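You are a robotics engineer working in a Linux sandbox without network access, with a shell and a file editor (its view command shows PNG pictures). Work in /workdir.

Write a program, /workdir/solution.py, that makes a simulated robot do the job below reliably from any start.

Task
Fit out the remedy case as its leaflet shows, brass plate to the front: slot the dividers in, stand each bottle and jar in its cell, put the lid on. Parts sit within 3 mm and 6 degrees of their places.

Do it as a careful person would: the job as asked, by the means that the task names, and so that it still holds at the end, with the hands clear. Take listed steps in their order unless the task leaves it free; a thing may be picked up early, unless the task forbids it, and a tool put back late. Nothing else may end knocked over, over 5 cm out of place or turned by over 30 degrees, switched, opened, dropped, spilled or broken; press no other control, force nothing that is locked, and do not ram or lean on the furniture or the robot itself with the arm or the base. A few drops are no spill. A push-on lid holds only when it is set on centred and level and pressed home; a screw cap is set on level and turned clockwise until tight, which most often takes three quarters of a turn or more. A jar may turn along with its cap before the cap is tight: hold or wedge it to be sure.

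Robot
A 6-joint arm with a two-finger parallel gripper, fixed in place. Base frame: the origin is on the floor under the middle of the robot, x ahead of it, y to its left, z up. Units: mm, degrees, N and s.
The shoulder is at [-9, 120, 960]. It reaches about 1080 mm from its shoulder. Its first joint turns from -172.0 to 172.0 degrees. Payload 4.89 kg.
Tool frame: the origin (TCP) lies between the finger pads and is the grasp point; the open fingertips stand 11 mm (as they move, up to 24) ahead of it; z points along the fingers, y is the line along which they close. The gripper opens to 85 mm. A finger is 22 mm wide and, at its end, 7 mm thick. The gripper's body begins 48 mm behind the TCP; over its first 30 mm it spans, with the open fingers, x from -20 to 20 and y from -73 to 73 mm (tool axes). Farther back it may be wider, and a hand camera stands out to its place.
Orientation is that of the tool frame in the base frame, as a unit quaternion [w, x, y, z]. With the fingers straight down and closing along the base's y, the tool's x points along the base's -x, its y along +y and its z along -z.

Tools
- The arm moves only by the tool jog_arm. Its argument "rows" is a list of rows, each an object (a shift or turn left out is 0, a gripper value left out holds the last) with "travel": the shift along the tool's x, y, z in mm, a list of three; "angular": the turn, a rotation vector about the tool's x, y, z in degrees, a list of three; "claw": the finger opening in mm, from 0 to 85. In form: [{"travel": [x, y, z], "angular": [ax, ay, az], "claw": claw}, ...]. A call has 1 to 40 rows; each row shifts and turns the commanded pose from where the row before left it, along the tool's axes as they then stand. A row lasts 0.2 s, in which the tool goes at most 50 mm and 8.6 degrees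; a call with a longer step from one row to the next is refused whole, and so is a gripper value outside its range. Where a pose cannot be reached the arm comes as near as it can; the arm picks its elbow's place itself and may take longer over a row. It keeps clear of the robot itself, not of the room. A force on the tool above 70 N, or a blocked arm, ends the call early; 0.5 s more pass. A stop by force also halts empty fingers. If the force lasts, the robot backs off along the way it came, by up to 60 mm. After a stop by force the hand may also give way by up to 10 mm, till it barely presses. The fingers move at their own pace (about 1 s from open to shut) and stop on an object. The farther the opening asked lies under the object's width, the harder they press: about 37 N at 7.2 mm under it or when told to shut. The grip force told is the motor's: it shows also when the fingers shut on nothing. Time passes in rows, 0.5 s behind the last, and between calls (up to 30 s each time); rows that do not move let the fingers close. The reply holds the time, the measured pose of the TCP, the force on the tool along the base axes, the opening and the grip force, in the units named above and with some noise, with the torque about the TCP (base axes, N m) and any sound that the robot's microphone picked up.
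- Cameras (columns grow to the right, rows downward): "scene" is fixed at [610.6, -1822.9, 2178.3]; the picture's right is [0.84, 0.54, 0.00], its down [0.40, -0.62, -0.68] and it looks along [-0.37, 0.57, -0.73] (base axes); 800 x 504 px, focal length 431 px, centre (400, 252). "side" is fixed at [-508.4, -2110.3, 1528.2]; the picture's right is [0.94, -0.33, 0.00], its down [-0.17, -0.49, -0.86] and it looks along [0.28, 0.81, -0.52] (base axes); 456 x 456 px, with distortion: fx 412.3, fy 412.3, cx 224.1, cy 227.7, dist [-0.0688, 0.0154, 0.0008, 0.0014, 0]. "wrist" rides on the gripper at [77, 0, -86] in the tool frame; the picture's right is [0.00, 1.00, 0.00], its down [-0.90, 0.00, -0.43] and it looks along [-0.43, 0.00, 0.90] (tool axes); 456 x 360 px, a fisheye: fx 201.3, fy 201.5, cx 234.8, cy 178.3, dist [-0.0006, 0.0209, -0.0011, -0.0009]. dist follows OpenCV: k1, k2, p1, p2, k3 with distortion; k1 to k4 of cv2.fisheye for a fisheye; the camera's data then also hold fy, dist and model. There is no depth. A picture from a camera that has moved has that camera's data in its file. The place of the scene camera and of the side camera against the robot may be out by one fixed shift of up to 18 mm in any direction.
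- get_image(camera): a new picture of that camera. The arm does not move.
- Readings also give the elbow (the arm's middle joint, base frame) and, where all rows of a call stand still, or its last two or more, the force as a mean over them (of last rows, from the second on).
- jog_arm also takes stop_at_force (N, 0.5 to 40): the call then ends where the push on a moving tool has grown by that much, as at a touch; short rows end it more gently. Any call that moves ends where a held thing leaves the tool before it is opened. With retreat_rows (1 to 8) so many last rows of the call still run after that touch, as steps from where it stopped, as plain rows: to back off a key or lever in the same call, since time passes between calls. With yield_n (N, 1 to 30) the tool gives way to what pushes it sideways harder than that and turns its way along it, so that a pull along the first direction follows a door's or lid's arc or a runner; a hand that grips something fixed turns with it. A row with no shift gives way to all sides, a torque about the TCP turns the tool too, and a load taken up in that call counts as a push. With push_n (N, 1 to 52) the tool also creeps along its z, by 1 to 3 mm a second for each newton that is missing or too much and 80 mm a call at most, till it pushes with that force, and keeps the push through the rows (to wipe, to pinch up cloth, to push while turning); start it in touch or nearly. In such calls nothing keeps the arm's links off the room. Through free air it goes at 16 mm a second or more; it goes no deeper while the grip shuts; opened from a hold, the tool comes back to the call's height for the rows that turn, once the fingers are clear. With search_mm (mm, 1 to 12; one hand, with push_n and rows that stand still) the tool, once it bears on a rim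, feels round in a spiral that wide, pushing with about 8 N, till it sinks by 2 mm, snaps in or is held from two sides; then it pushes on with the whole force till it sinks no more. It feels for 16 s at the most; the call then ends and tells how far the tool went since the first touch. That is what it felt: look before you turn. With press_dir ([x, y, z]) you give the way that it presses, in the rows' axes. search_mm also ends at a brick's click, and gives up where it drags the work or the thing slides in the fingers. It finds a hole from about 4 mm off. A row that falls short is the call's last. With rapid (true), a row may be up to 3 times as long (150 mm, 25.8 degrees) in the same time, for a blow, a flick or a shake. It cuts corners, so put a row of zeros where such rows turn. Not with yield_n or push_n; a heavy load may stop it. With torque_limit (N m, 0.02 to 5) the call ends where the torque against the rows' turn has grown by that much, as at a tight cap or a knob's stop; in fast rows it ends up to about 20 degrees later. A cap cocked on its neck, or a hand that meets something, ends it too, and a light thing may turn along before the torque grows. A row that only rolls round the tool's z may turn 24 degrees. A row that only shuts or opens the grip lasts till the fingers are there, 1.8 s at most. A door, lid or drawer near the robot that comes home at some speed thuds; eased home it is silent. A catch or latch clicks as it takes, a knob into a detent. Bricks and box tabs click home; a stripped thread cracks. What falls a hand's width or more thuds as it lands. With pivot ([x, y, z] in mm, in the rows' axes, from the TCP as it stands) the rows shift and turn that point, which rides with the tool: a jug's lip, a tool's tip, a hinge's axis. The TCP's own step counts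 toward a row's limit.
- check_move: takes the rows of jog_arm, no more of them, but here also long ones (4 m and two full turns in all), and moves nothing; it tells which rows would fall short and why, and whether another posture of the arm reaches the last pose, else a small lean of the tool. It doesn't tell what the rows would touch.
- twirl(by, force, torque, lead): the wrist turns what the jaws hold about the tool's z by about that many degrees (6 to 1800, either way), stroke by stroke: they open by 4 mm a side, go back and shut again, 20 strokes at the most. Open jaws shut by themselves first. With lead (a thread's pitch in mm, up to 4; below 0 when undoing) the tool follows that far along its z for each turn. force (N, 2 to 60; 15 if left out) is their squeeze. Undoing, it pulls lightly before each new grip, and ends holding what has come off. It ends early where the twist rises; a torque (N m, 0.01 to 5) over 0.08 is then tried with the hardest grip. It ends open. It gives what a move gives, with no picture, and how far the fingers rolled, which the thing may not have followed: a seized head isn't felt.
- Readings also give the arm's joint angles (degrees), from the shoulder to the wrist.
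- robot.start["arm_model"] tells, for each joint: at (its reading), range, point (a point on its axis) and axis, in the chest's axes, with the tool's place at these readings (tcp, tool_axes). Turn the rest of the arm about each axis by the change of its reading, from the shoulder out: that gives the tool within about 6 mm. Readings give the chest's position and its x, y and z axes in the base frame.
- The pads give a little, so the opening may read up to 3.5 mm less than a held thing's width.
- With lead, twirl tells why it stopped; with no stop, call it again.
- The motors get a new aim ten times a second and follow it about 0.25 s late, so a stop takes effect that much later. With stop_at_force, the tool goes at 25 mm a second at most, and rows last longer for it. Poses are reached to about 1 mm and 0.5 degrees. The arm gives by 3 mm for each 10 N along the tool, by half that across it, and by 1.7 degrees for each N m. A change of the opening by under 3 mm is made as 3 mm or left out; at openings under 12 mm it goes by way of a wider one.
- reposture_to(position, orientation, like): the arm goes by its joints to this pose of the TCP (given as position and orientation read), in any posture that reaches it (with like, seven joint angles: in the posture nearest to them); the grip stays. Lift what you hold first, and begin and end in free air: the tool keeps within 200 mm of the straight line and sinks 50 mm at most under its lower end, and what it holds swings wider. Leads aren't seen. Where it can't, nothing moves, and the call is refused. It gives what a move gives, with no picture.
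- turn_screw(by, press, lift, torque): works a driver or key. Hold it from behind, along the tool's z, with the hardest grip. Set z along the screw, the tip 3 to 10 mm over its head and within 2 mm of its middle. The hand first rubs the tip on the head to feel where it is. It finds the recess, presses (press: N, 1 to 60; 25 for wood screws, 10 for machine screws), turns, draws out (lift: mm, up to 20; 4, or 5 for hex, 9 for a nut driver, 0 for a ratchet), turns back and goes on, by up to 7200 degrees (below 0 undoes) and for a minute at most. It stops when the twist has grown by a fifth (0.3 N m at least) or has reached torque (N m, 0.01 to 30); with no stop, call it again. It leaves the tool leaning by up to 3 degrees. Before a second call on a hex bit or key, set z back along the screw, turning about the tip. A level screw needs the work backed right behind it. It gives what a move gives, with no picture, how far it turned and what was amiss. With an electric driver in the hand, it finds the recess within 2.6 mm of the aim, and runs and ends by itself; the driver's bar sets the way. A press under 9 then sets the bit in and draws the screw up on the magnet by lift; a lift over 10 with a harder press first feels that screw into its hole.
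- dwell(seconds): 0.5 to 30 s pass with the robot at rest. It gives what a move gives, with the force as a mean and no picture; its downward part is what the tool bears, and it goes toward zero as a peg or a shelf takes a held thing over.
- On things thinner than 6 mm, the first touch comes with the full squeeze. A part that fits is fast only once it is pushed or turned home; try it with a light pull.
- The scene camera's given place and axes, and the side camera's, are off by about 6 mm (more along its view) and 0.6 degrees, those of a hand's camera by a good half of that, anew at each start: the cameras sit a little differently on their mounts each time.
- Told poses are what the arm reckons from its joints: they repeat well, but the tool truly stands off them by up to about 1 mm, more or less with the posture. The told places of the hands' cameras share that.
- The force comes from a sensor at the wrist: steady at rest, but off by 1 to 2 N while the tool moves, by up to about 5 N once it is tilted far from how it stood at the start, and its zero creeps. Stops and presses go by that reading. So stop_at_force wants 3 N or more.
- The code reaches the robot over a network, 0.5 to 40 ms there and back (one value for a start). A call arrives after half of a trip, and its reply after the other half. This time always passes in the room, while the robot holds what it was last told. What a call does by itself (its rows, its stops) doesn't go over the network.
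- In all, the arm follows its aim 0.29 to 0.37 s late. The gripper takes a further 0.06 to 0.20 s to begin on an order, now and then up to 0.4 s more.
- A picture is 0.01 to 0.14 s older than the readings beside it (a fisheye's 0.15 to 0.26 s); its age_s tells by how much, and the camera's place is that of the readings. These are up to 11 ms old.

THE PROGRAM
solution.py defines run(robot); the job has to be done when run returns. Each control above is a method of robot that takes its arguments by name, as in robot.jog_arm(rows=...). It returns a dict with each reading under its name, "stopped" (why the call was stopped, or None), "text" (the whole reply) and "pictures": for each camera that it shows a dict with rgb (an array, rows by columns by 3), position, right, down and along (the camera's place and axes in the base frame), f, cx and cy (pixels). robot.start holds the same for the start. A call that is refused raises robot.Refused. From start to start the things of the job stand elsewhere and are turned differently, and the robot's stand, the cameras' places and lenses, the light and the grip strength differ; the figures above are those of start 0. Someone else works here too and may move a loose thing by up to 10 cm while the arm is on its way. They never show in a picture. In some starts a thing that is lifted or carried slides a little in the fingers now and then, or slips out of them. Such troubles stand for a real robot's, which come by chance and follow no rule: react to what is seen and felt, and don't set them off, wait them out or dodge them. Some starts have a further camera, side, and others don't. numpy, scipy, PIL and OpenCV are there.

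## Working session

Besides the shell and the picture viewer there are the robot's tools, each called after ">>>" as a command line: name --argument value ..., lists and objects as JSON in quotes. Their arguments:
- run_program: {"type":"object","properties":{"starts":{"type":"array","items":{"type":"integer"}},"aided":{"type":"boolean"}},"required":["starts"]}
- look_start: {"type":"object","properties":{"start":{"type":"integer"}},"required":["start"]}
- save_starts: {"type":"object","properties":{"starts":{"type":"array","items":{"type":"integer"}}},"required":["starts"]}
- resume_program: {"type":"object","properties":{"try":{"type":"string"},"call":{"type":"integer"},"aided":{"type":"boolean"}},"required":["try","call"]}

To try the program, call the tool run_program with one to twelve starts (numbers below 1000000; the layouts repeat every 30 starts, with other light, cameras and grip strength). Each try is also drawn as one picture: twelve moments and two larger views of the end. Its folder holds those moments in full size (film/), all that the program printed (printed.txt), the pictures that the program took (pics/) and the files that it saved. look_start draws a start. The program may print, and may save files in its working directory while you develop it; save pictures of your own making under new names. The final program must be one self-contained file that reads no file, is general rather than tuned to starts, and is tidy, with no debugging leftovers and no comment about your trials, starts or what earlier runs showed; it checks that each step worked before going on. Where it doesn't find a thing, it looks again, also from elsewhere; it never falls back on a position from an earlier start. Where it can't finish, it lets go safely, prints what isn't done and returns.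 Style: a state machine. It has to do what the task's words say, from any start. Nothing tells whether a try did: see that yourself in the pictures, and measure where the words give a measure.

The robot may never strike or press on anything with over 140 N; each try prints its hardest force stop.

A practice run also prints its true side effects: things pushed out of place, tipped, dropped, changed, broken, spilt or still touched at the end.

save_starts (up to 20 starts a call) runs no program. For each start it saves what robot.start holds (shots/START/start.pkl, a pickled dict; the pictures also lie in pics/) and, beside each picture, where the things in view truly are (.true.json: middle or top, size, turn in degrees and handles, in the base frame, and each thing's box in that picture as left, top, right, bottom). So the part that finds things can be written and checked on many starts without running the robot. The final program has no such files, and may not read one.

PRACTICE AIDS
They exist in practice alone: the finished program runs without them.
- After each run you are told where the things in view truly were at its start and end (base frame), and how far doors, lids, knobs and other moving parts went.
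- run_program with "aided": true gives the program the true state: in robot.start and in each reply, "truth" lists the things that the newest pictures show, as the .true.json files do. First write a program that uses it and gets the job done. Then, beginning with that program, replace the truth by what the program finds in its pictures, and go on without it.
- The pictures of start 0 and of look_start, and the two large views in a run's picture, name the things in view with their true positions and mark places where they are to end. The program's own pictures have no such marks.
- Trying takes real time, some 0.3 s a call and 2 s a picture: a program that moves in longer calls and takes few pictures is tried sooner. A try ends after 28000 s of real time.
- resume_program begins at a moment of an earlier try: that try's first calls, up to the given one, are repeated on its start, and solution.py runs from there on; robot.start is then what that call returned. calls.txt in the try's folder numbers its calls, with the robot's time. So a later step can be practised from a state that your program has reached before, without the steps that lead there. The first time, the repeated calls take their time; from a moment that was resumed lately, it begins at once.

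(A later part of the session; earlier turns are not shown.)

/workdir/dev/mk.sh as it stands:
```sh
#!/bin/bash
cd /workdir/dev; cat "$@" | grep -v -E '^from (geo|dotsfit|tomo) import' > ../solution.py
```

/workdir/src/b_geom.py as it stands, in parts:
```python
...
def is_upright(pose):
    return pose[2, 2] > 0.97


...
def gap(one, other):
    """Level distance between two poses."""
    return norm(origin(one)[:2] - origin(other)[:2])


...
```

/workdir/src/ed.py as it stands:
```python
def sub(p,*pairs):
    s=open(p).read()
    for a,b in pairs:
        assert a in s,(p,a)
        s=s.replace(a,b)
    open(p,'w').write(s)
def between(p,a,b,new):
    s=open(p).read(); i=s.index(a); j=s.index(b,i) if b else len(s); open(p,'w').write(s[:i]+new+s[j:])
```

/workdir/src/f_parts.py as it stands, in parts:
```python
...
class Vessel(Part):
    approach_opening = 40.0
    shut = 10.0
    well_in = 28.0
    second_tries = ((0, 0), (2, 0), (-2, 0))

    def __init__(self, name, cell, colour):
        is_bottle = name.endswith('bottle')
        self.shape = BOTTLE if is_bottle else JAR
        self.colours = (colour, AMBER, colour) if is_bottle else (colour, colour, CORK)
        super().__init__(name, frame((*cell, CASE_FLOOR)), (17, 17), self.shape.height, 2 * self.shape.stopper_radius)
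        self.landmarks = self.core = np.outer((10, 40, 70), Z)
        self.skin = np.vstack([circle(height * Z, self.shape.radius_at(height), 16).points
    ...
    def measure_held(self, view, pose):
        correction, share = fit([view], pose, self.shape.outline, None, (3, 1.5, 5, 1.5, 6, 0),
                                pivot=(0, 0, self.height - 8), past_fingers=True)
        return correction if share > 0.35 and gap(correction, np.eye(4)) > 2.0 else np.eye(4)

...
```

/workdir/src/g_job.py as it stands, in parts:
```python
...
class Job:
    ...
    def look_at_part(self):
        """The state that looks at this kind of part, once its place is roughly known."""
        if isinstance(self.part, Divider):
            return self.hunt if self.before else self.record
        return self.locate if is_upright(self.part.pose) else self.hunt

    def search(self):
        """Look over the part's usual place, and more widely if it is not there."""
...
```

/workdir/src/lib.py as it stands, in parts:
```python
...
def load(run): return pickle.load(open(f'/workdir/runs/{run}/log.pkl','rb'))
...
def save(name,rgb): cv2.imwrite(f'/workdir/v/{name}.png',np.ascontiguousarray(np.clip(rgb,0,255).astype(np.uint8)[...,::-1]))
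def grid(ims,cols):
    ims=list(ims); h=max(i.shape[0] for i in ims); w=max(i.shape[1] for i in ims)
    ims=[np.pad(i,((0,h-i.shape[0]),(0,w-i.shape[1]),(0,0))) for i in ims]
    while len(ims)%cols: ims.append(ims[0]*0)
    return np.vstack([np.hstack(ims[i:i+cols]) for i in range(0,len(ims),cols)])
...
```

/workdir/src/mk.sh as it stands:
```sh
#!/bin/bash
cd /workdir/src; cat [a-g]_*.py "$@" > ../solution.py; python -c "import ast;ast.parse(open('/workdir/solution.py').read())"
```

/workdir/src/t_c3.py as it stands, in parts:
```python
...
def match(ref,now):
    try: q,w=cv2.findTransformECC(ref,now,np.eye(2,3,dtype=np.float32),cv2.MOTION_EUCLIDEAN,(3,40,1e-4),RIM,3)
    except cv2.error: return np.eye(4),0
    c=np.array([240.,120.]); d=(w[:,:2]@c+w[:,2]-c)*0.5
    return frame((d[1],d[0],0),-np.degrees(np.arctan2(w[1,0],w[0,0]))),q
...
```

```bash
cd /workdir/runs; for r in 027_start150 027_start154; do echo == $r; grep -n -B12 -A3 -E "^draw_out .*(bottle|jar)" $r/dev.txt | grep -v -E "   rim|grip \[" | sed 's/  */ /g' | cut -c1-130 | head -60; done; echo; for f in 01[6-8]*/printed.txt 02[79]*/printed.txt; do grep -H -v -E "fitted out|harness|slipped" $f; done | sed 's/.printed.txt//' | sort | uniq -c | grep -v -E "029_start9[47]" | awk '{$1=$1};1' | grep -E "^[0-9]+ 02" 
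```

```text
== 027_start150
74- fit #58 [-0.1 0.1 2.2 0. 0.1 0. ] 0.58 true [-0.3 -0.7 -2.6] tilt 0
75-locate hawthorn bottle t 320.2
76- fit #59 [-0.7 -1.4 0. 0. 0. 0. ] 0.76 true [ 0.2 0.9 -0.4] tilt 0 col 0.01
77- fit #60 [-0. -0.7 0. 0. 0. 0. ] 0.68 true [ 0.3 1.6 -0.4] tilt 0 col 0.07
78- fit #60 [0.1 0.3 0. 0. 0. 0. ] 0.59 true [ 0.2 1.3 -0.4] tilt 0 col 0.04
80-pick hawthorn bottle t 325.1
81-insert hawthorn bottle t 335.6
82- fit #61 [-2.8 -1.4 -2.3 0.3 4.3 0. ] 0.65 true [1.2 1.1 1.2] tilt 0
83- touch 5.0 short of aim [-0.4 -0.5 50.8] F [-0.1 0.2 0.7]
84- gap 38.8
85:draw_out hawthorn bottle t 346.5
86- fit #63 case [-0.1 0.1 0. 0. 0. 0.2] 0.75 
== 027_start154
130- fit #73 [ 0.7 -0.2 0.2 0. 0. 0. ] 0.58 true [-0.4 -1.7 0.1] tilt 0
131-locate thyme bottle t 449.2
132- fit #74 [-2.3 -0.3 0. 0. 0. 0. ] 0.82 true [ 0.6 -0.9 0.3] tilt 0 col 0.08
133- fit #75 [0.1 0.7 0. 0. 0. 0. ] 0.69 true [ 0.5 -1.6 0.3] tilt 0 col 0.06
134- fit #75 [-0.1 -0.5 0. 0. 0. 0. ] 0.66 true [ 0.6 -1.1 0.3] tilt 0 col 0.07
136-pick thyme bottle t 454.7
137-insert thyme bottle t 461.8
138- fit #76 [-2.1 0.6 -0.6 -1.1 2.7 0. ] 0.62 true [ 0.7 -1.7 1.2] tilt 1
139- touch 5.0 short of aim [-0.5 0.2 50.5] F [-0.4 -0.1 -0.6]
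140- gap 38.5
141:draw_out thyme bottle t 470.2
142- fit #78 case [-0.6 -0.2 0. 0. 0. -0.1] 0.64 
145-insert thyme bottle t 477.2
146- fit #79 [-2.6 1.1 -0.7 -0.6 3.1 0. ] 0.64 true [ 1. -1.6 1.8] tilt 1
147- touch 5.0 short of aim [-0.3 0.3 51. ] F [ 0.1 -0.7 -1.1]
148- gap 39.0
149:draw_out thyme bottle t 488.9
150- fit #81 case [-0.8 0.3 0. 0. 0. -0.3] 0.60 
153-insert thyme bottle t 494.9
154- fit #82 [-0.8 1.1 -0.9 -0.5 1.5 0. ] 0.66 true [ 0.7 -2. 1.8] tilt 1
155- touch 5.0 short of aim [-0.6 -0.3 52.5] F [-0.4 -0.3 -1.2]
156- gap 40.5
157:draw_out thyme bottle t 504.9
158- fit #84 case [-0.8 -0.1 0. 0. 0. -0.1] 0.62 

1 027_start150:Not done: yarrow bottle, violet jar, marigold jar, sage jar, rose jar, linden jar, lid
1 027_start150:hawthorn bottle: it did not go in
4 027_start150:yarrow bottle: it is not to be seen
3 027_start150:yarrow bottle: it is not where it was
2 027_start150:yarrow bottle: it is out of reach
1 027_start150:yarrow bottle: the fingers shut to 10 mm
3 027_start154:thyme bottle: it did not go in
2 027_start157:sage jar: it is not to be seen
1 027_start160:short divider 3: it did not go in
1 027_start161:Not done: hawthorn bottle, valerian bottle, arnica bottle, thyme bottle, yarrow bottle, violet jar, marigold jar, sage jar, rose jar, linden jar, lid
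9 027_start161:hawthorn bottle: it is not to be seen
1 027_start161:hawthorn bottle: it is not where it was
1 029_start99:short divider 2: it did not go in
```

```bash
cd /workdir/runs; python - <<'EOF'
import glob,re,numpy as np
np.set_printoptions(precision=1,suppress=True,linewidth=200)
R=[]
for f in sorted(glob.glob('01[4-9]*/dev.txt')+glob.glob('02*/dev.txt')):
    L=open(f).read().split('\n')
    for i,l in enumerate(L):
        if re.match(r'insert \w+ (bottle|jar)',l):
            m=re.search(r'fit #\d+\s+\[(.*?)\] (\S+) true \[(.*?)\] tilt (\d+)',L[i+1])
            g=[re.search(r'gap (\S+)',x) for x in L[i+1:i+6]]; g=[float(x.group(1)) for x in g if x]
            if m and g: R.append((f.split('/')[0],l.split()[1],np.array(m.group(1).split(),float),float(m.group(2)),np.array(m.group(3).split(),float),int(m.group(4)),g[0]))
C=np.array([r[2] for r in R]); print(len(R),C.mean(0),C.std(0),np.percentile(np.hypot(C[:,0],C[:,1]),[50,80,90,95,99]))
for r in R:
    if np.hypot(*r[2][:2])>2.3 or r[5]>1 or abs(r[6])>2.5: print(*r)
EOF
```

```text
475 [-0.1 -0.  -0.9 -0.   0.8  0. ] [0.7 0.6 1.1 0.5 0.7 0. ] [0.7 1.1 1.3 1.6 2.3]
014_start5 yarrow [ 0.2  0.2 -1.4 -1.3  0.5  0. ] 0.56 [-0.5 -1.8  0.6] 2 -1.7
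014_start6 arnica [-2.6 -0.6 -2.1 -0.5  4.3  0. ] 0.68 [-0.7 -0.6  1.7] 0 36.3
014_start6 arnica [-2.5 -0.4 -2.2 -0.4  4.1  0. ] 0.65 [-0.3 -0.3  2.2] 1 37.9
014_start8 violet [-1.9  0.2  4.4 -0.1 -0.6  0. ] 0.53 [ 2.6 -0.2 -5.5] 0 5.2
014_start9 hawthorn [ 0.7 -0.4 -3.1 -0.1  1.9  0. ] 0.59 [-1.7  0.6  2.5] 0 -2.9
016_start41 arnica [-2.8  1.1 -1.4  0.5  2.4  0. ] 0.7 [ 0.2 -0.8  1.4] 0 -0.7
016_start46 violet [-1.9  0.7  3.3  0.2 -0.3  0. ] 0.55 [ 1.5 -0.9 -5.3] 0 4.1
017_start60 marigold [-1.  -0.2  5.7 -0.6  0.1  0. ] 0.54 [ 0.8  1.3 -4.3] 0 -3.0
027_start150 hawthorn [-2.8 -1.4 -2.3  0.3  4.3  0. ] 0.65 [1.2 1.1 1.2] 0 38.8
027_start154 thyme [-2.1  0.6 -0.6 -1.1  2.7  0. ] 0.62 [ 0.7 -1.7  1.2] 1 38.5
027_start154 thyme [-2.6  1.1 -0.7 -0.6  3.1  0. ] 0.64 [ 1.  -1.6  1.8] 1 39.0
027_start154 thyme [-0.8  1.1 -0.9 -0.5  1.5  0. ] 0.66 [ 0.7 -2.   1.8] 1 40.5
027_start154 violet [ 0.7 -0.3 -0.6 -1.6  0.4  0. ] 0.63 [-0.3 -1.6  0.7] 2 0.1
```

```bash
cd /workdir/src; python - <<'EOF'
from ed import *
sub('f_parts.py',("    second_tries = ((0, 0), (2, 0), (-2, 0))","    second_tries = ((0, 0), (2, 0), (-2, 0), (0, 1.5), (0, -1.5))"),
("gap(correction, np.eye(4)) > 2.0","gap(correction, np.eye(4)) > 3.5"))
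sub('g_job.py',("        return self.locate if is_upright(self.part.pose) else self.hunt\n","        return self.hunt if isinstance(self.part, Vessel) and not is_upright(self.part.pose) else self.locate\n"))
EOF
mkdir -p ../bak7; cp [a-g]_*.py x_*.py ../bak7; ./mk.sh x_dev.py
```

```text
(no output)
```

>>> run_program --starts '[150,161,182,183,184,186,188,189,193,194,197,199]' --aided true

```text
start 150: the program ran to its end; ended at 837 s after 820 calls; force stops 0; side effects: none; picture: runs/030_start150/film.png
truly, at the start (base frame, mm): short divider middle [760.0, 537.0, 775.0], turned -86.0 degrees; short divider middle [763.0, 497.0, 775.0], turned -86.0 degrees; short divider middle [766.0, 457.0, 775.0], turned -86.0 degrees; short divider middle [769.0, 418.0, 775.0], turned -86.0 degrees; long divider middle [857.0, 485.0, 775.0], turned -86.0 degrees; hawthorn tincture bottle middle [647.0, 57.0, 791.0], turned -86.0 degrees; valerian tincture bottle middle [602.0, 449.0, 791.0], turned -10.0 degrees; arnica tincture bottle middle [726.0, -57.0, 791.0], turned -86.0 degrees; thyme tincture bottle middle [682.0, 381.0, 791.0], turned -86.0 degrees; yarrow tincture bottle middle [666.0, -122.0, 791.0], turned -86.0 degrees; corked violet jar middle [613.0, 556.0, 792.0], turned -86.0 degrees; corked marigold jar middle [719.0, -109.0, 792.0], turned -168.0 degrees; corked sage jar middle [657.0, -2.0, 792.0], turned -86.0 degrees; corked rose jar middle [620.0, 401.0, 792.0], turned -86.0 degrees; corked linden jar middle [719.0, 33.0, 792.0], turned -86.0 degrees; case lid middle [859.0, -22.0, 796.0], turned -86.0 degrees
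truly, at the end (base frame, mm): short divider middle [743.0, 285.0, 782.0], turned -87.0 degrees; short divider middle [749.0, 206.0, 782.0], turned -86.0 degrees; long divider middle [747.0, 225.0, 782.0], turned -86.0 degrees; hawthorn tincture bottle middle [762.0, 307.0, 801.0], turned -82.0 degrees; valerian tincture bottle middle [765.0, 267.0, 801.0], turned -11.0 degrees; arnica tincture bottle middle [766.0, 228.0, 801.0], turned -117.0 degrees; thyme tincture bottle middle [770.0, 188.0, 801.0], turned -86.0 degrees; yarrow tincture bottle middle [772.0, 148.0, 801.0], turned -86.0 degrees; corked violet jar middle [723.0, 305.0, 802.0], turned -86.0 degrees; corked marigold jar middle [725.0, 264.0, 802.0], turned -168.0 degrees; corked sage jar middle [728.0, 226.0, 802.0], turned -86.0 degrees; corked rose jar middle [728.0, 185.0, 802.0], turned -85.0 degrees; corked linden jar middle [731.0, 146.0, 802.0], turned -86.0 degrees; case lid middle [747.0, 225.0, 844.0], turned -86.0 degrees; remedy case middle [747.0, 226.0, 780.0], turned -86.0 degrees; cream work board middle [749.0, 225.0, 753.0], turned -86.0 degrees
short divider 3: it did not go in
The case is fitted out and its lid is on.

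start 161: the program ran to its end; ended at 749 s after 674 calls; force stops 0; side effects: none; picture: runs/030_start161/film.png
truly, at the start (base frame, mm): short divider middle [613.0, 557.0, 775.0], turned -78.0 degrees; short divider middle [622.0, 517.0, 775.0], turned -78.0 degrees; short divider middle [630.0, 478.0, 775.0], turned -78.0 degrees; short divider middle [639.0, 439.0, 775.0], turned -78.0 degrees; long divider middle [717.0, 518.0, 775.0], turned -78.0 degrees; hawthorn tincture bottle middle [586.0, 59.0, 791.0], turned -105.0 degrees; valerian tincture bottle middle [484.0, 467.0, 791.0], turned -78.0 degrees; arnica tincture bottle middle [651.0, -39.0, 791.0], turned -144.0 degrees; thyme tincture bottle middle [557.0, 391.0, 791.0], turned -78.0 degrees; yarrow tincture bottle middle [610.0, -109.0, 791.0], turned -78.0 degrees; corked violet jar middle [467.0, 531.0, 792.0], turned -142.0 degrees; corked marigold jar middle [667.0, -115.0, 792.0], turned 29.0 degrees; corked sage jar middle [580.0, -10.0, 792.0], turned 141.0 degrees; corked rose jar middle [493.0, 403.0, 792.0], turned -78.0 degrees; corked linden jar middle [641.0, 51.0, 792.0], turned -78.0 degrees; case lid middle [787.0, 16.0, 796.0], turned -78.0 degrees
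truly, at the end (base frame, mm): short divider middle [629.0, 305.0, 782.0], turned -78.0 degrees; short divider middle [646.0, 227.0, 782.0], turned -78.0 degrees; short divider middle [655.0, 188.0, 782.0], turned -78.0 degrees; long divider middle [642.0, 246.0, 782.0], turned -78.0 degrees; hawthorn tincture bottle middle [647.0, 328.0, 801.0], turned -105.0 degrees; valerian tincture bottle middle [653.0, 289.0, 801.0], turned -78.0 degrees; arnica tincture bottle middle [662.0, 251.0, 801.0], turned -145.0 degrees; thyme tincture bottle middle [670.0, 211.0, 801.0], turned -78.0 degrees; yarrow tincture bottle middle [679.0, 174.0, 801.0], turned -78.0 degrees; corked violet jar middle [607.0, 321.0, 802.0], turned -142.0 degrees; corked marigold jar middle [615.0, 282.0, 802.0], turned 28.0 degrees; corked sage jar middle [622.0, 243.0, 802.0], turned 140.0 degrees; corked rose jar middle [630.0, 204.0, 802.0], turned -78.0 degrees; corked linden jar middle [639.0, 164.0, 802.0], turned -78.0 degrees; case lid middle [642.0, 246.0, 844.0], turned -78.0 degrees; remedy case middle [642.0, 246.0, 780.0], turned -78.0 degrees
long divider: it did not go in
The case is fitted out and its lid is on.

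start 182: the program ran to its end; ended at 721 s after 672 calls; force stops 0; side effects: none; picture: runs/030_start182/film.png
truly, at the start (base frame, mm): short divider middle [747.0, 302.0, 775.0], turned -98.0 degrees; short divider middle [742.0, 263.0, 775.0], turned -98.0 degrees; short divider middle [736.0, 223.0, 775.0], turned -98.0 degrees; short divider middle [731.0, 183.0, 775.0], turned -98.0 degrees; long divider middle [831.0, 230.0, 775.0], turned -98.0 degrees; hawthorn tincture bottle middle [518.0, -142.0, 791.0], turned -14.0 degrees; valerian tincture bottle middle [595.0, 262.0, 791.0], turned -98.0 degrees; arnica tincture bottle middle [589.0, -272.0, 791.0], turned -98.0 degrees; thyme tincture bottle middle [638.0, 165.0, 791.0], turned -98.0 degrees; yarrow tincture bottle middle [517.0, -323.0, 791.0], turned -98.0 degrees; corked violet jar middle [607.0, 351.0, 792.0], turned -98.0 degrees; corked marigold jar middle [586.0, -332.0, 792.0], turned -98.0 degrees; corked sage jar middle [533.0, -204.0, 792.0], turned -98.0 degrees; corked rose jar middle [582.0, 198.0, 792.0], turned -98.0 degrees; corked linden jar middle [590.0, -196.0, 792.0], turned 29.0 degrees; case lid middle [726.0, -265.0, 796.0], turned -98.0 degrees
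truly, at the end (base frame, mm): short divider middle [678.0, 60.0, 782.0], turned -98.0 degrees; short divider middle [662.0, -59.0, 782.0], turned -97.0 degrees; long divider middle [670.0, 0.0, 782.0], turned -98.0 degrees; hawthorn tincture bottle middle [700.0, 77.0, 801.0], turned -15.0 degrees; valerian tincture bottle middle [695.0, 37.0, 801.0], turned -98.0 degrees; arnica tincture bottle middle [690.0, -2.0, 801.0], turned -98.0 degrees; thyme tincture bottle middle [684.0, -42.0, 801.0], turned -97.0 degrees; yarrow tincture bottle middle [680.0, -82.0, 801.0], turned -98.0 degrees; corked violet jar middle [661.0, 83.0, 802.0], turned -97.0 degrees; corked marigold jar middle [655.0, 43.0, 802.0], turned -98.0 degrees; corked sage jar middle [650.0, 2.0, 802.0], turned -97.0 degrees; corked rose jar middle [645.0, -36.0, 802.0], turned -98.0 degrees; corked linden jar middle [640.0, -77.0, 802.0], turned 29.0 degrees; case lid middle [669.0, 0.0, 844.0], turned -97.0 degrees; remedy case middle [670.0, 0.0, 780.0], turned -98.0 degrees; cream work board middle [671.0, 0.0, 753.0], turned -98.0 degrees
The case is fitted out and its lid is on.

start 183: the program ran to its end; ended at 712 s after 677 calls; force stops 0; side effects: none; picture: runs/030_start183/film.png
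truly, at the start (base frame, mm): short divider middle [709.0, 382.0, 775.0], turned -86.0 degrees; short divider middle [712.0, 342.0, 775.0], turned -86.0 degrees; short divider middle [715.0, 302.0, 775.0], turned -86.0 degrees; short divider middle [718.0, 262.0, 775.0], turned -86.0 degrees; long divider middle [806.0, 329.0, 775.0], turned -86.0 degrees; hawthorn tincture bottle middle [593.0, -98.0, 791.0], turned -86.0 degrees; valerian tincture bottle middle [586.0, 313.0, 791.0], turned 139.0 degrees; arnica tincture bottle middle [671.0, -212.0, 791.0], turned -86.0 degrees; thyme tincture bottle middle [630.0, 226.0, 791.0], turned -86.0 degrees; yarrow tincture bottle middle [611.0, -277.0, 791.0], turned -86.0 degrees; corked violet jar middle [562.0, 402.0, 792.0], turned -86.0 degrees; corked marigold jar middle [680.0, -272.0, 792.0], turned -86.0 degrees; corked sage jar middle [602.0, -157.0, 792.0], turned -86.0 degrees; corked rose jar middle [568.0, 247.0, 792.0], turned -86.0 degrees; corked linden jar middle [665.0, -122.0, 792.0], turned -86.0 degrees; case lid middle [804.0, -178.0, 796.0], turned -86.0 degrees
truly, at the end (base frame, mm): long divider middle [694.0, 70.0, 782.0], turned -86.0 degrees; hawthorn tincture bottle middle [709.0, 152.0, 801.0], turned -91.0 degrees; arnica tincture bottle middle [715.0, 72.0, 801.0], turned -93.0 degrees; thyme tincture bottle middle [716.0, 32.0, 801.0], turned -85.0 degrees; yarrow tincture bottle middle [720.0, -8.0, 801.0], turned -86.0 degrees; corked violet jar middle [667.0, 149.0, 802.0], turned -91.0 degrees; corked marigold jar middle [671.0, 108.0, 802.0], turned -86.0 degrees; corked sage jar middle [675.0, 68.0, 802.0], turned -86.0 degrees; corked rose jar middle [677.0, 29.0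, 802.0], turned -86.0 degrees; corked linden jar middle [680.0, -12.0, 802.0], turned -92.0 degrees; case lid middle [694.0, 71.0, 844.0], turned -86.0 degrees; remedy case middle [694.0, 70.0, 780.0], turned -86.0 degrees; cream work board middle [696.0, 70.0, 753.0], turned -86.0 degrees; remedy case leaflet middle [996.0, -33.0, 873.0], turned -87.0 degrees
The case is fitted out and its lid is on.

start 184: the program ran to its end; ended at 783 s after 859 calls; force stops 0; side effects: none; picture: runs/030_start184/film.png
truly, at the start (base frame, mm): short divider middle [954.0, 218.0, 775.0], turned -104.0 degrees; short divider middle [944.0, 179.0, 775.0], turned -104.0 degrees; short divider middle [934.0, 140.0, 775.0], turned -104.0 degrees; short divider middle [925.0, 101.0, 775.0], turned -104.0 degrees; long divider middle [1029.0, 137.0, 775.0], turned -104.0 degrees; hawthorn tincture bottle middle [694.0, -202.0, 791.0], turned -104.0 degrees; valerian tincture bottle middle [795.0, 212.0, 791.0], turned 37.0 degrees; arnica tincture bottle middle [711.0, -343.0, 791.0], turned -106.0 degrees; thyme tincture bottle middle [830.0, 94.0, 791.0], turned -104.0 degrees; yarrow tincture bottle middle [656.0, -378.0, 791.0], turned -104.0 degrees; corked violet jar middle [819.0, 297.0, 792.0], turned -118.0 degrees; corked marigold jar middle [724.0, -395.0, 792.0], turned -104.0 degrees; corked sage jar middle [692.0, -275.0, 792.0], turned 132.0 degrees; corked rose jar middle [778.0, 133.0, 792.0], turned -104.0 degrees; corked linden jar middle [755.0, -248.0, 792.0], turned -104.0 degrees; case lid middle [870.0, -344.0, 796.0], turned -104.0 degrees
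truly, at the end (base frame, mm): short divider middle [856.0, -14.0, 782.0], turned -103.0 degrees; short divider middle [828.0, -131.0, 782.0], turned -103.0 degrees; long divider middle [842.0, -73.0, 782.0], turned -103.0 degrees; hawthorn tincture bottle middle [881.0, 1.0, 801.0], turned -103.0 degrees; valerian tincture bottle middle [870.0, -38.0, 801.0], turned 37.0 degrees; arnica tincture bottle middle [862.0, -77.0, 801.0], turned -105.0 degrees; thyme tincture bottle middle [854.0, -115.0, 801.0], turned -103.0 degrees; yarrow tincture bottle middle [844.0, -155.0, 801.0], turned -104.0 degrees; corked violet jar middle [840.0, 11.0, 802.0], turned -116.0 degrees; corked marigold jar middle [833.0, -28.0, 802.0], turned -103.0 degrees; corked sage jar middle [822.0, -67.0, 802.0], turned 132.0 degrees; corked rose jar middle [814.0, -106.0, 802.0], turned -104.0 degrees; corked linden jar middle [805.0, -147.0, 802.0], turned -104.0 degrees; case lid middle [843.0, -72.0, 844.0], turned -103.0 degrees; remedy case middle [842.0, -73.0, 780.0], turned -103.0 degrees; cream work board middle [845.0, -75.0, 753.0], turned -104.0 degrees
short divider 3: it did not go in
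short divider 4: it did not go in
The case is fitted out and its lid is on.

start 186: the program ran to its end; ended at 859 s after 857 calls; force stops 0; side effects: none; picture: runs/030_start186/film.png
truly, at the start (base frame, mm): short divider middle [875.0, 229.0, 775.0], turned -100.0 degrees; short divider middle [868.0, 189.0, 775.0], turned -100.0 degrees; short divider middle [861.0, 150.0, 775.0], turned -100.0 degrees; short divider middle [854.0, 110.0, 775.0], turned -100.0 degrees; long divider middle [956.0, 153.0, 775.0], turned -100.0 degrees; hawthorn tincture bottle middle [645.0, -208.0, 791.0], turned -100.0 degrees; valerian tincture bottle middle [722.0, 195.0, 791.0], turned -100.0 degrees; arnica tincture bottle middle [693.0, -338.0, 791.0], turned -100.0 degrees; thyme tincture bottle middle [760.0, 97.0, 791.0], turned -100.0 degrees; yarrow tincture bottle middle [618.0, -386.0, 791.0], turned -100.0 degrees; corked violet jar middle [754.0, 280.0, 792.0], turned -178.0 degrees; corked marigold jar middle [671.0, -400.0, 792.0], turned -104.0 degrees; corked sage jar middle [639.0, -268.0, 792.0], turned -100.0 degrees; corked rose jar middle [706.0, 132.0, 792.0], turned -100.0 degrees; corked linden jar middle [718.0, -239.0, 792.0], turned 153.0 degrees; case lid middle [830.0, -337.0, 796.0], turned -100.0 degrees
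truly, at the end (base frame, mm): short divider middle [794.0, -11.0, 782.0], turned -101.0 degrees; short divider middle [788.0, -50.0, 782.0], turned -101.0 degrees; short divider middle [774.0, -130.0, 782.0], turned -100.0 degrees; long divider middle [784.0, -70.0, 782.0], turned -100.0 degrees; hawthorn tincture bottle middle [819.0, 6.0, 801.0], turned -100.0 degrees; valerian tincture bottle middle [811.0, -33.0, 801.0], turned -100.0 degrees; arnica tincture bottle middle [804.0, -73.0, 801.0], turned -100.0 degrees; thyme tincture bottle middle [797.0, -112.0, 801.0], turned -100.0 degrees; yarrow tincture bottle middle [790.0, -152.0, 801.0], turned -100.0 degrees; corked violet jar middle [779.0, 12.0, 802.0], turned -178.0 degrees; corked marigold jar middle [771.0, -27.0, 802.0], turned -104.0 degrees; corked sage jar middle [766.0, -65.0, 802.0], turned -100.0 degrees; corked rose jar middle [757.0, -104.0, 802.0], turned -100.0 degrees; corked linden jar middle [751.0, -144.0, 802.0], turned 153.0 degrees; case lid middle [784.0, -69.0, 844.0], turned -100.0 degrees; remedy case middle [784.0, -70.0, 780.0], turned -100.0 degrees
The case is fitted out and its lid is on.

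start 188: the program ran to its end; ended at 717 s after 670 calls; force stops 0; side effects: none; picture: runs/030_start188/film.png
truly, at the start (base frame, mm): short divider middle [623.0, 494.0, 775.0], turned -81.0 degrees; short divider middle [629.0, 455.0, 775.0], turned -81.0 degrees; short divider middle [636.0, 415.0, 775.0], turned -81.0 degrees; short divider middle [642.0, 376.0, 775.0], turned -81.0 degrees; long divider middle [724.0, 450.0, 775.0], turned -81.0 degrees; hawthorn tincture bottle middle [539.0, 8.0, 791.0], turned -64.0 degrees; valerian tincture bottle middle [490.0, 411.0, 791.0], turned -81.0 degrees; arnica tincture bottle middle [627.0, -105.0, 791.0], turned 37.0 degrees; thyme tincture bottle middle [559.0, 331.0, 791.0], turned -81.0 degrees; yarrow tincture bottle middle [586.0, -171.0, 791.0], turned -81.0 degrees; corked violet jar middle [456.0, 514.0, 792.0], turned 158.0 degrees; corked marigold jar middle [656.0, -159.0, 792.0], turned -81.0 degrees; corked sage jar middle [567.0, -53.0, 792.0], turned -81.0 degrees; corked rose jar middle [480.0, 355.0, 792.0], turned -154.0 degrees; corked linden jar middle [626.0, -12.0, 792.0], turned -81.0 degrees; case lid middle [770.0, -54.0, 796.0], turned -81.0 degrees
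truly, at the end (base frame, mm): short divider middle [627.0, 241.0, 782.0], turned -80.0 degrees; short divider middle [647.0, 123.0, 782.0], turned -80.0 degrees; long divider middle [636.0, 182.0, 782.0], turned -80.0 degrees; hawthorn tincture bottle middle [643.0, 264.0, 801.0], turned -64.0 degrees; valerian tincture bottle middle [649.0, 225.0, 801.0], turned -80.0 degrees; thyme tincture bottle middle [664.0, 146.0, 801.0], turned -80.0 degrees; yarrow tincture bottle middle [671.0, 106.0, 801.0], turned -80.0 degrees; corked violet jar middle [604.0, 256.0, 802.0], turned 158.0 degrees; corked marigold jar middle [609.0, 218.0, 802.0], turned -80.0 degrees; corked sage jar middle [617.0, 179.0, 802.0], turned -81.0 degrees; corked rose jar middle [624.0, 140.0, 802.0], turned -158.0 degrees; corked linden jar middle [630.0, 100.0, 802.0], turned -81.0 degrees; case lid middle [636.0, 182.0, 844.0], turned -80.0 degrees; remedy case middle [637.0, 182.0, 780.0], turned -80.0 degrees; cream work board middle [639.0, 183.0, 753.0], turned -81.0 degrees; remedy case leaflet middle [965.0, 53.0, 873.0], turned -88.0 degrees
The case is fitted out and its lid is on.

start 189: the program ran to its end; ended at 717 s after 786 calls; force stops 0; side effects: none; picture: runs/030_start189/film.png
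truly, at the start (base frame, mm): short divider middle [942.0, 146.0, 775.0], turned -105.0 degrees; short divider middle [932.0, 107.0, 775.0], turned -105.0 degrees; short divider middle [922.0, 69.0, 775.0], turned -105.0 degrees; short divider middle [912.0, 30.0, 775.0], turned -105.0 degrees; long divider middle [1017.0, 64.0, 775.0], turned -105.0 degrees; hawthorn tincture bottle middle [677.0, -270.0, 791.0], turned -105.0 degrees; valerian tincture bottle middle [787.0, 125.0, 791.0], turned -105.0 degrees; arnica tincture bottle middle [715.0, -404.0, 791.0], turned -105.0 degrees; thyme tincture bottle middle [817.0, 24.0, 791.0], turned -105.0 degrees; yarrow tincture bottle middle [636.0, -446.0, 791.0], turned -105.0 degrees; corked violet jar middle [820.0, 181.0, 792.0], turned 76.0 degrees; corked marigold jar middle [704.0, -464.0, 792.0], turned -105.0 degrees; corked sage jar middle [667.0, -330.0, 792.0], turned -105.0 degrees; corked rose jar middle [765.0, 63.0, 792.0], turned -105.0 degrees; corked linden jar middle [738.0, -317.0, 792.0], turned -105.0 degrees; case lid middle [852.0, -414.0, 796.0], turned -105.0 degrees
truly, at the end (base frame, mm): long divider middle [826.0, -145.0, 782.0], turned -105.0 degrees; hawthorn tincture bottle middle [867.0, -72.0, 801.0], turned -105.0 degrees; valerian tincture bottle middle [856.0, -112.0, 801.0], turned -105.0 degrees; thyme tincture bottle middle [835.0, -188.0, 801.0], turned -105.0 degrees; yarrow tincture bottle middle [825.0, -227.0, 801.0], turned -105.0 degrees; corked violet jar middle [827.0, -64.0, 802.0], turned 75.0 degrees; corked marigold jar middle [818.0, -99.0, 802.0], turned -105.0 degrees; corked sage jar middle [806.0, -139.0, 802.0], turned -105.0 degrees; corked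 rose jar middle [797.0, -177.0, 802.0], turned -106.0 degrees; corked linden jar middle [786.0, -216.0, 802.0], turned -105.0 degrees; case lid middle [827.0, -144.0, 844.0], turned -105.0 degrees; remedy case middle [826.0, -144.0, 780.0], turned -105.0 degrees; cream work board middle [829.0, -145.0, 753.0], turned -105.0 degrees; remedy case leaflet middle [1103.0, -288.0, 873.0], turned -109.0 degrees
The case is fitted out and its lid is on.

start 193: the program ran to its end; ended at 811 s after 877 calls; force stops 0; side effects: none; picture: runs/030_start193/film.png
truly, at the start (base frame, mm): short divider middle [838.0, 456.0, 775.0], turned -86.0 degrees; short divider middle [841.0, 416.0, 775.0], turned -86.0 degrees; short divider middle [844.0, 376.0, 775.0], turned -86.0 degrees; short divider middle [847.0, 336.0, 775.0], turned -86.0 degrees; long divider middle [935.0, 403.0, 775.0], turned -86.0 degrees; hawthorn tincture bottle middle [724.0, -24.0, 791.0], turned -86.0 degrees; valerian tincture bottle middle [698.0, 385.0, 791.0], turned -86.0 degrees; arnica tincture bottle middle [803.0, -139.0, 791.0], turned -86.0 degrees; thyme tincture bottle middle [760.0, 299.0, 791.0], turned -86.0 degrees; yarrow tincture bottle middle [743.0, -204.0, 791.0], turned -86.0 degrees; corked violet jar middle [691.0, 475.0, 792.0], turned -86.0 degrees; corked marigold jar middle [816.0, -215.0, 792.0], turned 71.0 degrees; corked sage jar middle [734.0, -84.0, 792.0], turned -86.0 degrees; corked rose jar middle [680.0, 330.0, 792.0], turned 128.0 degrees; corked linden jar middle [796.0, -49.0, 792.0], turned -86.0 degrees; case lid middle [936.0, -104.0, 796.0], turned -86.0 degrees
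truly, at the end (base frame, mm): short divider middle [826.0, 125.0, 782.0], turned -85.0 degrees; long divider middle [824.0, 145.0, 782.0], turned -85.0 degrees; hawthorn tincture bottle middle [837.0, 225.0, 801.0], turned -85.0 degrees; arnica tincture bottle middle [846.0, 145.0, 801.0], turned -85.0 degrees; thyme tincture bottle middle [849.0, 107.0, 801.0], turned -85.0 degrees; yarrow tincture bottle middle [852.0, 67.0, 801.0], turned -85.0 degrees; corked violet jar middle [797.0, 223.0, 802.0], turned -91.0 degrees; corked marigold jar middle [800.0, 182.0, 802.0], turned 70.0 degrees; corked sage jar middle [805.0, 142.0, 802.0], turned -85.0 degrees; corked rose jar middle [808.0, 102.0, 802.0], turned 129.0 degrees; corked linden jar middle [812.0, 63.0, 802.0], turned -92.0 degrees; case lid middle [825.0, 144.0, 844.0], turned -85.0 degrees; remedy case middle [824.0, 144.0, 780.0], turned -85.0 degrees; cream work board middle [827.0, 144.0, 753.0], turned -86.0 degrees; remedy case leaflet middle [1173.0, 148.0, 873.0], turned -83.0 degrees
short divider 1: the part slipped out of the fingers
The case is fitted out and its lid is on.

start 194: the program ran to its end; ended at 759 s after 676 calls; force stops 0; side effects: none; picture: runs/030_start194/film.png
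truly, at the start (base frame, mm): short divider middle [734.0, 314.0, 775.0], turned -97.0 degrees; short divider middle [729.0, 274.0, 775.0], turned -97.0 degrees; short divider middle [724.0, 234.0, 775.0], turned -97.0 degrees; short divider middle [719.0, 194.0, 775.0], turned -97.0 degrees; long divider middle [819.0, 243.0, 775.0], turned -97.0 degrees; hawthorn tincture bottle middle [515.0, -137.0, 791.0], turned 17.0 degrees; valerian tincture bottle middle [583.0, 272.0, 791.0], turned -97.0 degrees; arnica tincture bottle middle [585.0, -249.0, 791.0], turned -29.0 degrees; thyme tincture bottle middle [626.0, 176.0, 791.0], turned -97.0 degrees; yarrow tincture bottle middle [511.0, -314.0, 791.0], turned -97.0 degrees; corked violet jar middle [593.0, 361.0, 792.0], turned -97.0 degrees; corked marigold jar middle [581.0, -323.0, 792.0], turned -97.0 degrees; corked sage jar middle [526.0, -195.0, 792.0], turned -97.0 degrees; corked rose jar middle [570.0, 208.0, 792.0], turned -97.0 degrees; corked linden jar middle [594.0, -173.0, 792.0], turned -97.0 degrees; case lid middle [720.0, -254.0, 796.0], turned -97.0 degrees
truly, at the end (base frame, mm): long divider middle [660.0, 11.0, 782.0], turned -96.0 degrees; hawthorn tincture bottle middle [689.0, 87.0, 801.0], turned 17.0 degrees; valerian tincture bottle middle [685.0, 49.0, 801.0], turned -96.0 degrees; arnica tincture bottle middle [681.0, 8.0, 801.0], turned -28.0 degrees; thyme tincture bottle middle [676.0, -30.0, 801.0], turned -96.0 degrees; yarrow tincture bottle middle [672.0, -72.0, 801.0], turned -96.0 degrees; corked violet jar middle [649.0, 92.0, 802.0], turned -96.0 degrees; corked marigold jar middle [646.0, 51.0, 802.0], turned -97.0 degrees; corked sage jar middle [641.0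, 13.0, 802.0], turned -96.0 degrees; corked rose jar middle [636.0, -27.0, 802.0], turned -97.0 degrees; corked linden jar middle [632.0, -65.0, 802.0], turned -97.0 degrees; case lid middle [660.0, 11.0, 844.0], turned -96.0 degrees; remedy case middle [660.0, 11.0, 780.0], turned -96.0 degrees; cream work board middle [662.0, 10.0, 753.0], turned -97.0 degrees; remedy case leaflet middle [1013.0, -28.0, 873.0], turned -92.0 degrees
The case is fitted out and its lid is on.

start 197: the program ran to its end; ended at 1693 s after 1666 calls; force stops 0; side effects: none; picture: runs/030_start197/film.png
truly, at the start (base frame, mm): short divider middle [632.0, 566.0, 775.0], turned -83.0 degrees; short divider middle [637.0, 526.0, 775.0], turned -83.0 degrees; short divider middle [642.0, 487.0, 775.0], turned -83.0 degrees; short divider middle [647.0, 447.0, 775.0], turned -83.0 degrees; long divider middle [732.0, 518.0, 775.0], turned -83.0 degrees; hawthorn tincture bottle middle [540.0, 81.0, 791.0], turned -83.0 degrees; valerian tincture bottle middle [495.0, 489.0, 791.0], turned -83.0 degrees; arnica tincture bottle middle [642.0, -37.0, 791.0], turned 87.0 degrees; thyme tincture bottle middle [561.0, 406.0, 791.0], turned -83.0 degrees; yarrow tincture bottle middle [567.0, -97.0, 791.0], turned -83.0 degrees; corked violet jar middle [466.0, 568.0, 792.0], turned -159.0 degrees; corked marigold jar middle [636.0, -88.0, 792.0], turned -83.0 degrees; corked sage jar middle [552.0, 22.0, 792.0], turned -83.0 degrees; corked rose jar middle [498.0, 424.0, 792.0], turned -83.0 degrees; corked linden jar middle [613.0, 60.0, 792.0], turned -83.0 degrees; case lid middle [755.0, 12.0, 796.0], turned -83.0 degrees
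truly, at the end (base frame, mm): short divider middle [626.0, 313.0, 782.0], turned -83.0 degrees; short divider middle [635.0, 234.0, 782.0], turned -83.0 degrees; short divider middle [641.0, 195.0, 782.0], turned -83.0 degrees; long divider middle [633.0, 254.0, 782.0], turned -83.0 degrees; hawthorn tincture bottle middle [641.0, 335.0, 801.0], turned -83.0 degrees; valerian tincture bottle middle [648.0, 296.0, 801.0], turned -83.0 degrees; arnica tincture bottle middle [654.0, 257.0, 801.0], turned 57.0 degrees; thyme tincture bottle middle [659.0, 216.0, 801.0], turned -82.0 degrees; yarrow tincture bottle middle [663.0, 178.0, 801.0], turned -83.0 degrees; corked violet jar middle [604.0, 331.0, 802.0], turned -159.0 degrees; corked marigold jar middle [608.0, 291.0, 802.0], turned -84.0 degrees; corked sage jar middle [614.0, 251.0, 802.0], turned -88.0 degrees; corked rose jar middle [618.0, 212.0, 802.0], turned -83.0 degrees; corked linden jar middle [623.0, 172.0, 802.0], turned -83.0 degrees; case lid middle [634.0, 255.0, 844.0], turned -83.0 degrees; remedy case middle [633.0, 254.0, 780.0], turned -83.0 degrees
thyme bottle: the part slipped out of the fingers
violet jar: the fingers shut to 10 mm
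violet jar: it is not in its place
violet jar: it is not to be seen
violet jar: it is not where it was
violet jar: it is not in its place
lid: it is not where it was
lid: it is not where it was
lid: it is not to be seen
lid: it is not to be seen
lid: it is not to be seen
lid: it is not to be seen
lid: it is not to be seen
lid: it is not where it was
lid: it is not where it was
lid: it is not where it was
The case is fitted out and its lid is on.

start 199: the program ran to its end; ended at 1882 s after 1564 calls; force stops 0; side effects: none; picture: runs/030_start199/film.png
truly, at the start (base frame, mm): short divider middle [755.0, 290.0, 775.0], turned -96.0 degrees; short divider middle [751.0, 250.0, 775.0], turned -96.0 degrees; short divider middle [746.0, 210.0, 775.0], turned -96.0 degrees; short divider middle [742.0, 171.0, 775.0], turned -96.0 degrees; long divider middle [841.0, 220.0, 775.0], turned -96.0 degrees; hawthorn tincture bottle middle [554.0, -160.0, 791.0], turned -96.0 degrees; valerian tincture bottle middle [625.0, 252.0, 791.0], turned 45.0 degrees; arnica tincture bottle middle [610.0, -287.0, 791.0], turned -96.0 degrees; thyme tincture bottle middle [649.0, 151.0, 791.0], turned -96.0 degrees; yarrow tincture bottle middle [539.0, -340.0, 791.0], turned -96.0 degrees; corked violet jar middle [615.0, 336.0, 792.0], turned -96.0 degrees; corked marigold jar middle [608.0, -348.0, 792.0], turned -96.0 degrees; corked sage jar middle [552.0, -221.0, 792.0], turned -96.0 degrees; corked rose jar middle [592.0, 182.0, 792.0], turned -96.0 degrees; corked linden jar middle [620.0, -198.0, 792.0], turned -96.0 degrees; case lid middle [759.0, -291.0, 796.0], turned -82.0 degrees
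truly, at the end (base frame, mm): short divider middle [692.0, 46.0, 782.0], turned -97.0 degrees; short divider middle [687.0, 6.0, 782.0], turned -97.0 degrees; short divider middle [682.0, -33.0, 782.0], turned -97.0 degrees; short divider middle [678.0, -73.0, 782.0], turned -97.0 degrees; long divider middle [685.0, -14.0, 782.0], turned -97.0 degrees; hawthorn tincture bottle middle [715.0, 63.0, 801.0], turned -97.0 degrees; valerian tincture bottle middle [710.0, 24.0, 801.0], turned 44.0 degrees; arnica tincture bottle middle [706.0, -15.0, 801.0], turned -97.0 degrees; thyme tincture bottle middle [701.0, -55.0, 801.0], turned -96.0 degrees; yarrow tincture bottle middle [695.0, -95.0, 801.0], turned -92.0 degrees; corked violet jar middle [615.0, 336.0, 792.0], turned -96.0 degrees; corked marigold jar middle [608.0, -348.0, 792.0], turned -96.0 degrees; corked sage jar middle [552.0, -221.0, 792.0], turned -96.0 degrees; corked rose jar middle [592.0, 183.0, 792.0], turned -96.0 degrees; corked linden jar middle [620.0, -198.0, 792.0], turned -96.0 degrees; case lid middle [759.0, -291.0, 796.0], turned -82.0 degrees
short divider 1: it did not go in
violet jar: the fingers shut to 10 mm
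violet jar: stopped in row 5: the arm was blocked (hand on something outside); the commanded pose is now the measured one
violet jar: stopped in row 5: the arm was blocked; the commanded pose is now the measured one
violet jar: stopped in row 5: the arm was blocked; the commanded pose is now the measured one
violet jar: stopped in row 5: the arm was blocked; the commanded pose is now the measured one
violet jar: stopped in row 5: the arm was blocked; the commanded pose is now the measured one
violet jar: it is not in its place
violet jar: it is not where it was
violet jar: it is not in its place
violet jar: it is not to be seen
violet jar: it is not to be seen
Not done: violet jar, marigold jar, sage jar, rose jar, linden jar, lid
```

```bash
cd /workdir/runs; for r in 030_start197 030_start199; do echo == $r; grep -n -A1 -E "^survey" $r/dev.txt | sed 's/  */ /g' | cut -c1-500;  awk '/Dropped|violet jar t/{f=1} f' $r/dev.txt | grep -v -E "   rim|grip \[|fit .* case" | sed 's/  */ /g' | cut -c1-170 | head -62; done
```

```text
== 030_start197
3:survey short divider 1 t 26.8
4- short [-0. 0.5 0.3] short [-0.2 0.8 0.3] short [-0.5 0.1 0.3] short [-0.7 0.4 0.3] long [-1.9 0.2 0.3] hawth [ 0.6 -0.5 0.3] valer [-0.2 0.5 0.3] arnic [0.6 0.3 0.3] thyme [0.3 0.1 0.3] yarro [ 0.7 -0.3 0.3] marig [0.5 0.9 0.3] sage [ 0.6 -0.1 0.3] rose [ 15.3 -146.7 0.3] linde [1. 0.2 0.3] lid [0.5 0.4 0.8] 
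 ! Dropped t 440.1 in pick from pick [-0.2 0.3 29.7] the part slipped out of the fingers
 ! trouble the part slipped out of the fingers
search thyme bottle t 440.1
 thyme [0.7 1.1 0.3] yarro [ 0.8 -0.1 0.3] marig [0.1 1. 0.3] sage [0.8 0.1 0.3] rose [ 15.4 -146.4 0.3] linde [0.2 0.7 0.3] 
locate thyme bottle t 457.1
 fit #82 [0.1 1.2 0. 0. 0. 0. ] 0.61 true [ 0.7 -0.1 0.3] tilt 0 col 0.15
 fit #83 [-0.5 -1. 0. 0. 0. 0. ] 0.59 true [1.2 0.9 0.3] tilt 0 col 0.19
 fit #83 [-0.2 0.1 0. 0. 0. 0. ] 0.54 true [1.4 0.8 0.3] tilt 0 col 0.17
pick thyme bottle t 464.7
insert thyme bottle t 472.8
 fit #84 [ 1. -0.4 -2.1 -0.4 1.3 0. ] 0.64 true [-0.2 0.6 2.5] tilt 0
 touch 5.0 short of aim [ 0.4 -0.3 12.2] F [ 0.8 -0.2 0.6]
 gap 0.2
release thyme bottle t 486.2
verify thyme bottle t 488.4
 fit #86 [1.1 0. 0.2 0. 0. 0. ] 0.66 true [ 0.2 -0.2 0.1] tilt 0
locate yarrow bottle t 491.7
 fit #87 [-0.3 0.3 0. 0. 0. 0. ] 0.71 true [ 1.1 -0.4 0.3] tilt 0 col 0.04
 fit #88 [ 0.3 -0.2 0. 0. 0. 0. ] 0.59 true [ 0.8 -0.2 0.3] tilt 0 col 0.06
 fit #88 [-0. 0. 0. 0. 0. 0.] 0.61 true [ 0.9 -0.3 0.3] tilt 0 col 0.05
pick yarrow bottle t 497.4
insert yarrow bottle t 504.7
 fit #89 [ 0. 0.6 -1.6 1. 0.7 0. ] 0.64 true [-0.2 0.1 2. ] tilt 1
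 touch 5.0 short of aim [ 0. 0.4 12.1] F [ 0.4 -0.1 0.7]
 gap 0.1
release yarrow bottle t 518.6
verify yarrow bottle t 521.5
 fit #91 [0.3 1.6 1.4 0. 0. 0. ] 0.69 true [ 0.2 0.1 -1.1] tilt 0
search violet jar t 524.8
 marig [0.1 0.8 0.3] sage [0.4 0. 0.3] rose [ 14.9 -146.3 0.3] linde [0.8 0.3 0.3] 
hunt violet jar t 540.0
 refine #110 0.37 true [143.3 270.4 4.7] tilt 0
 refine #114 0.26 true [-79.4 299.7 -19.1] tilt 0
 refine #118 0.25 true [-26.7 279.3 -10.8] tilt 0
 found [-16. 50. 50.] normal 90 up 0 true [-110.7 282.4 -9.7] tilt 0
approach violet jar t 620.6
pick violet jar t 630.8
 ! trouble the fingers shut to 10 mm
search violet jar t 635.9
 marig [0.2 0.8 0.3] sage [ 0.6 -0.3 0.3] rose [ 14.7 -146.5 0.3] linde [0.2 0.2 0.3] 
hunt violet jar t 652.9
 refine #140 0.34 true [-279.7 22.1 -8.5] tilt 0
 refine #144 0.25 true [-114.3 250. -12.1] tilt 0
 refine #148 0.25 true [-35.7 268.8 -20.2] tilt 0
 found [-19. 74. 50.] normal 90 up 0 true [-106.6 259.2 -9.7] tilt 0
verify violet jar t 735.1
 fit #153 [ 1.5 -2.5 -8.1 0. 0. 0. ] 0.25 true [-108.3 255.4 -1.6] tilt 0
press violet jar t 745.0
 ! trouble it is not in its place
search violet jar t 750.9
 marig [0.4 0.4 0.3] rose [ 15. -146.3 0.3] linde [-0.2 0.9 0.3] 
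hunt violet jar t 767.0
 refine #172 0.32 true [-193.2 195.8 -21. ] tilt 0
 refine #176 0.24 true [-47. 267.5 -19.4] tilt 0
 refine #180 0.24 true [-61. 264.7 -18.4] tilt 0
 ! trouble it is not to be seen
search violet jar t 859.8
 marig [0.7 0.8 0.3] rose [ 14.6 -146.4 0.3] linde [1. 0. 0.3] 
hunt violet jar t 880.7
 refine #202 0.34 true [-92.1 256.6 -18.5] tilt 0
 refine #206 0.35 true [538.6 119.9 -2.7] tilt 0
 refine #210 0.24 true [-176.5 207.6 -17.4] tilt 0
== 030_start199
3:survey short divider 1 t 25.4
4- short [-0.2 0. -0.6] short [-1.1 -0.8 -0.6] short [-1.1 -0.5 -0.6] short [-2.2 -0.3 -0.6] long [ 1. 0. -0.6] hawth [ 0.1 -0.7 -0.6] valer [ 0.3 -1.3 -0.6] arnic [ 0.7 0.1 -0.6] yarro [ 0.9 -1.5 -0.6] marig [ 0.5 -0.6 -0.6] rose [ -4.3 -157.5 -0.6] linde [-0.5 -0.2 -0.6] lid [-0.7 -0.7 -0.1] 
search violet jar t 631.1
 marig [ 0.5 -0.5 -0.6] rose [ -3.3 -156. -0.6] linde [-1.5 0.7 -0.6] 
hunt violet jar t 646.4
 refine #127 0.36 true [-216.3 219.8 -10.5] tilt 0
 refine #131 0.23 true [-170.9 220.4 -19.9] tilt 0
 refine #135 0.30 true [-179. 217.1 -19.3] tilt 0
 found [-22. 44. 50.] normal 90 up 0 true [-90.4 293.4 -10.6] tilt 0
approach violet jar t 740.4
pick violet jar t 749.5
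 ! trouble the fingers shut to 10 mm
search violet jar t 758.5
 marig [ 0.4 -1.7 -0.6] rose [ -3.1 -156.3 -0.6] linde [ 0.4 -0.6 -0.6] 
hunt violet jar t 776.6
 refine #157 0.33 true [-46.7 275. -11.2] tilt 0
 ! Trouble t 857.3 in hunt from pick stopped in row 5: the arm was blocked (hand on something out
 ! trouble stopped in row 5: the arm was blocked (hand on something outside); the commanded pose is now the measured one
start_over violet jar t 857.3
search violet jar t 859.1
 marig [ 0.4 -1. -0.6] rose [ -4. -155.6 -0.6] linde [-0.9 -0. -0.6] 
hunt violet jar t 876.9
 refine #182 0.32 true [-93.7 262. -10.8] tilt 0
 ! Trouble t 957.8 in hunt from pick stopped in row 5: the arm was blocked; the commanded pose is
 ! trouble stopped in row 5: the arm was blocked; the commanded pose is now the measured one
start_over violet jar t 957.8
search violet jar t 959.5
 marig [ 0.8 -0.7 -0.6] rose [ -3.9 -156.3 -0.6] linde [-0.3 -0.9 -0.6] 
hunt violet jar t 977.2
 refine #207 0.32 true [-197.9 196. -6.5] tilt 0
 ! Trouble t 1053.8 in hunt from pick stopped in row 5: the arm was blocked; the commanded pose is
 ! trouble stopped in row 5: the arm was blocked; the commanded pose is now the measured one
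start_over violet jar t 1053.8
search violet jar t 1055.5
 marig [ 0.6 -1. -0.6] rose [ -3.3 -156. -0.6] 
hunt violet jar t 1075.5
 refine #232 0.32 true [-98.9 258.3 -24.6] tilt 0
 ! Trouble t 1161.4 in hunt from pick stopped in row 5: the arm was blocked; the commanded pose is
 ! trouble stopped in row 5: the arm was blocked; the commanded pose is now the measured one
start_over violet jar t 1161.4
search violet jar t 1163.1
 marig [ 0.3 -0.8 -0.6] rose [ -2.9 -155.8 -0.6] 
hunt violet jar t 1181.2
 refine #257 0.32 true [-78.1 267.5 -7.8] tilt 0
 ! Trouble t 1265.8 in hunt from pick stopped in row 5: the arm was blocked; the commanded pose is
 ! trouble stopped in row 5: the arm was blocked; the commanded pose is now the measured one
start_over violet jar t 1265.8
search violet jar t 1267.5
 marig [ 0.4 -0.6 -0.6] rose [ -3.1 -155.8 -0.6] linde [-0.3 -1.2 -0.6] 
hunt violet jar t 1285.8
 refine #282 0.33 true [-276. -44.4 -8.1] tilt 0
 refine #286 0.32 true [ 357.1 -224.5 -1.3] tilt 0
 refine #290 0.28 true [-137.9 241.7 -17.5] tilt 0
 found [-23. 74. 50.] normal 90 up 0 true [-89.7 264.3 -10.6] tilt 0
verify violet jar t 1377.1
 fit #295 [ 2.3 -2.7 -4.5 0. 0. 0. ] 0.29 true [-94.5 260.6 -6.1] tilt 0
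press violet jar t 1386.8
 ! trouble it is not in its place
search violet jar t 1391.6
 marig [-0.6 -1.5 -0.6] rose [ -3.4 -155.8 -0.6] 
hunt violet jar t 1408.4
 refine #314 0.32 true [-40. 266.3 -14.1] tilt 0
 refine #318 0.24 true [-222.9 160.6 -18.1] tilt 0
 refine #322 0.34 true [-401.6 -349.6 -3.1] tilt 0
```

```bash
cd /workdir/src; cat > sh2.py <<'EOF'
import sys
exec(open('lib.py').read())
ims=[]
for a in sys.argv[1:]:
    run,ks=a.split(':'); L=load(run)
    for k in map(int,ks.split(',')):
        im=L[k]['pic']['rgb'][:290].copy(); cv2.putText(im,'%s %d %s'%(run[-3:],k,L[k]['tag']),(3,14),0,0.45,(0,0,255),1); ims.append(im)
save('a',grid(ims,min(3,len(ims))))
EOF
python sh2.py 030_start197:15,16,17 030_start199:15,16,17
```

```text
(no output)
```

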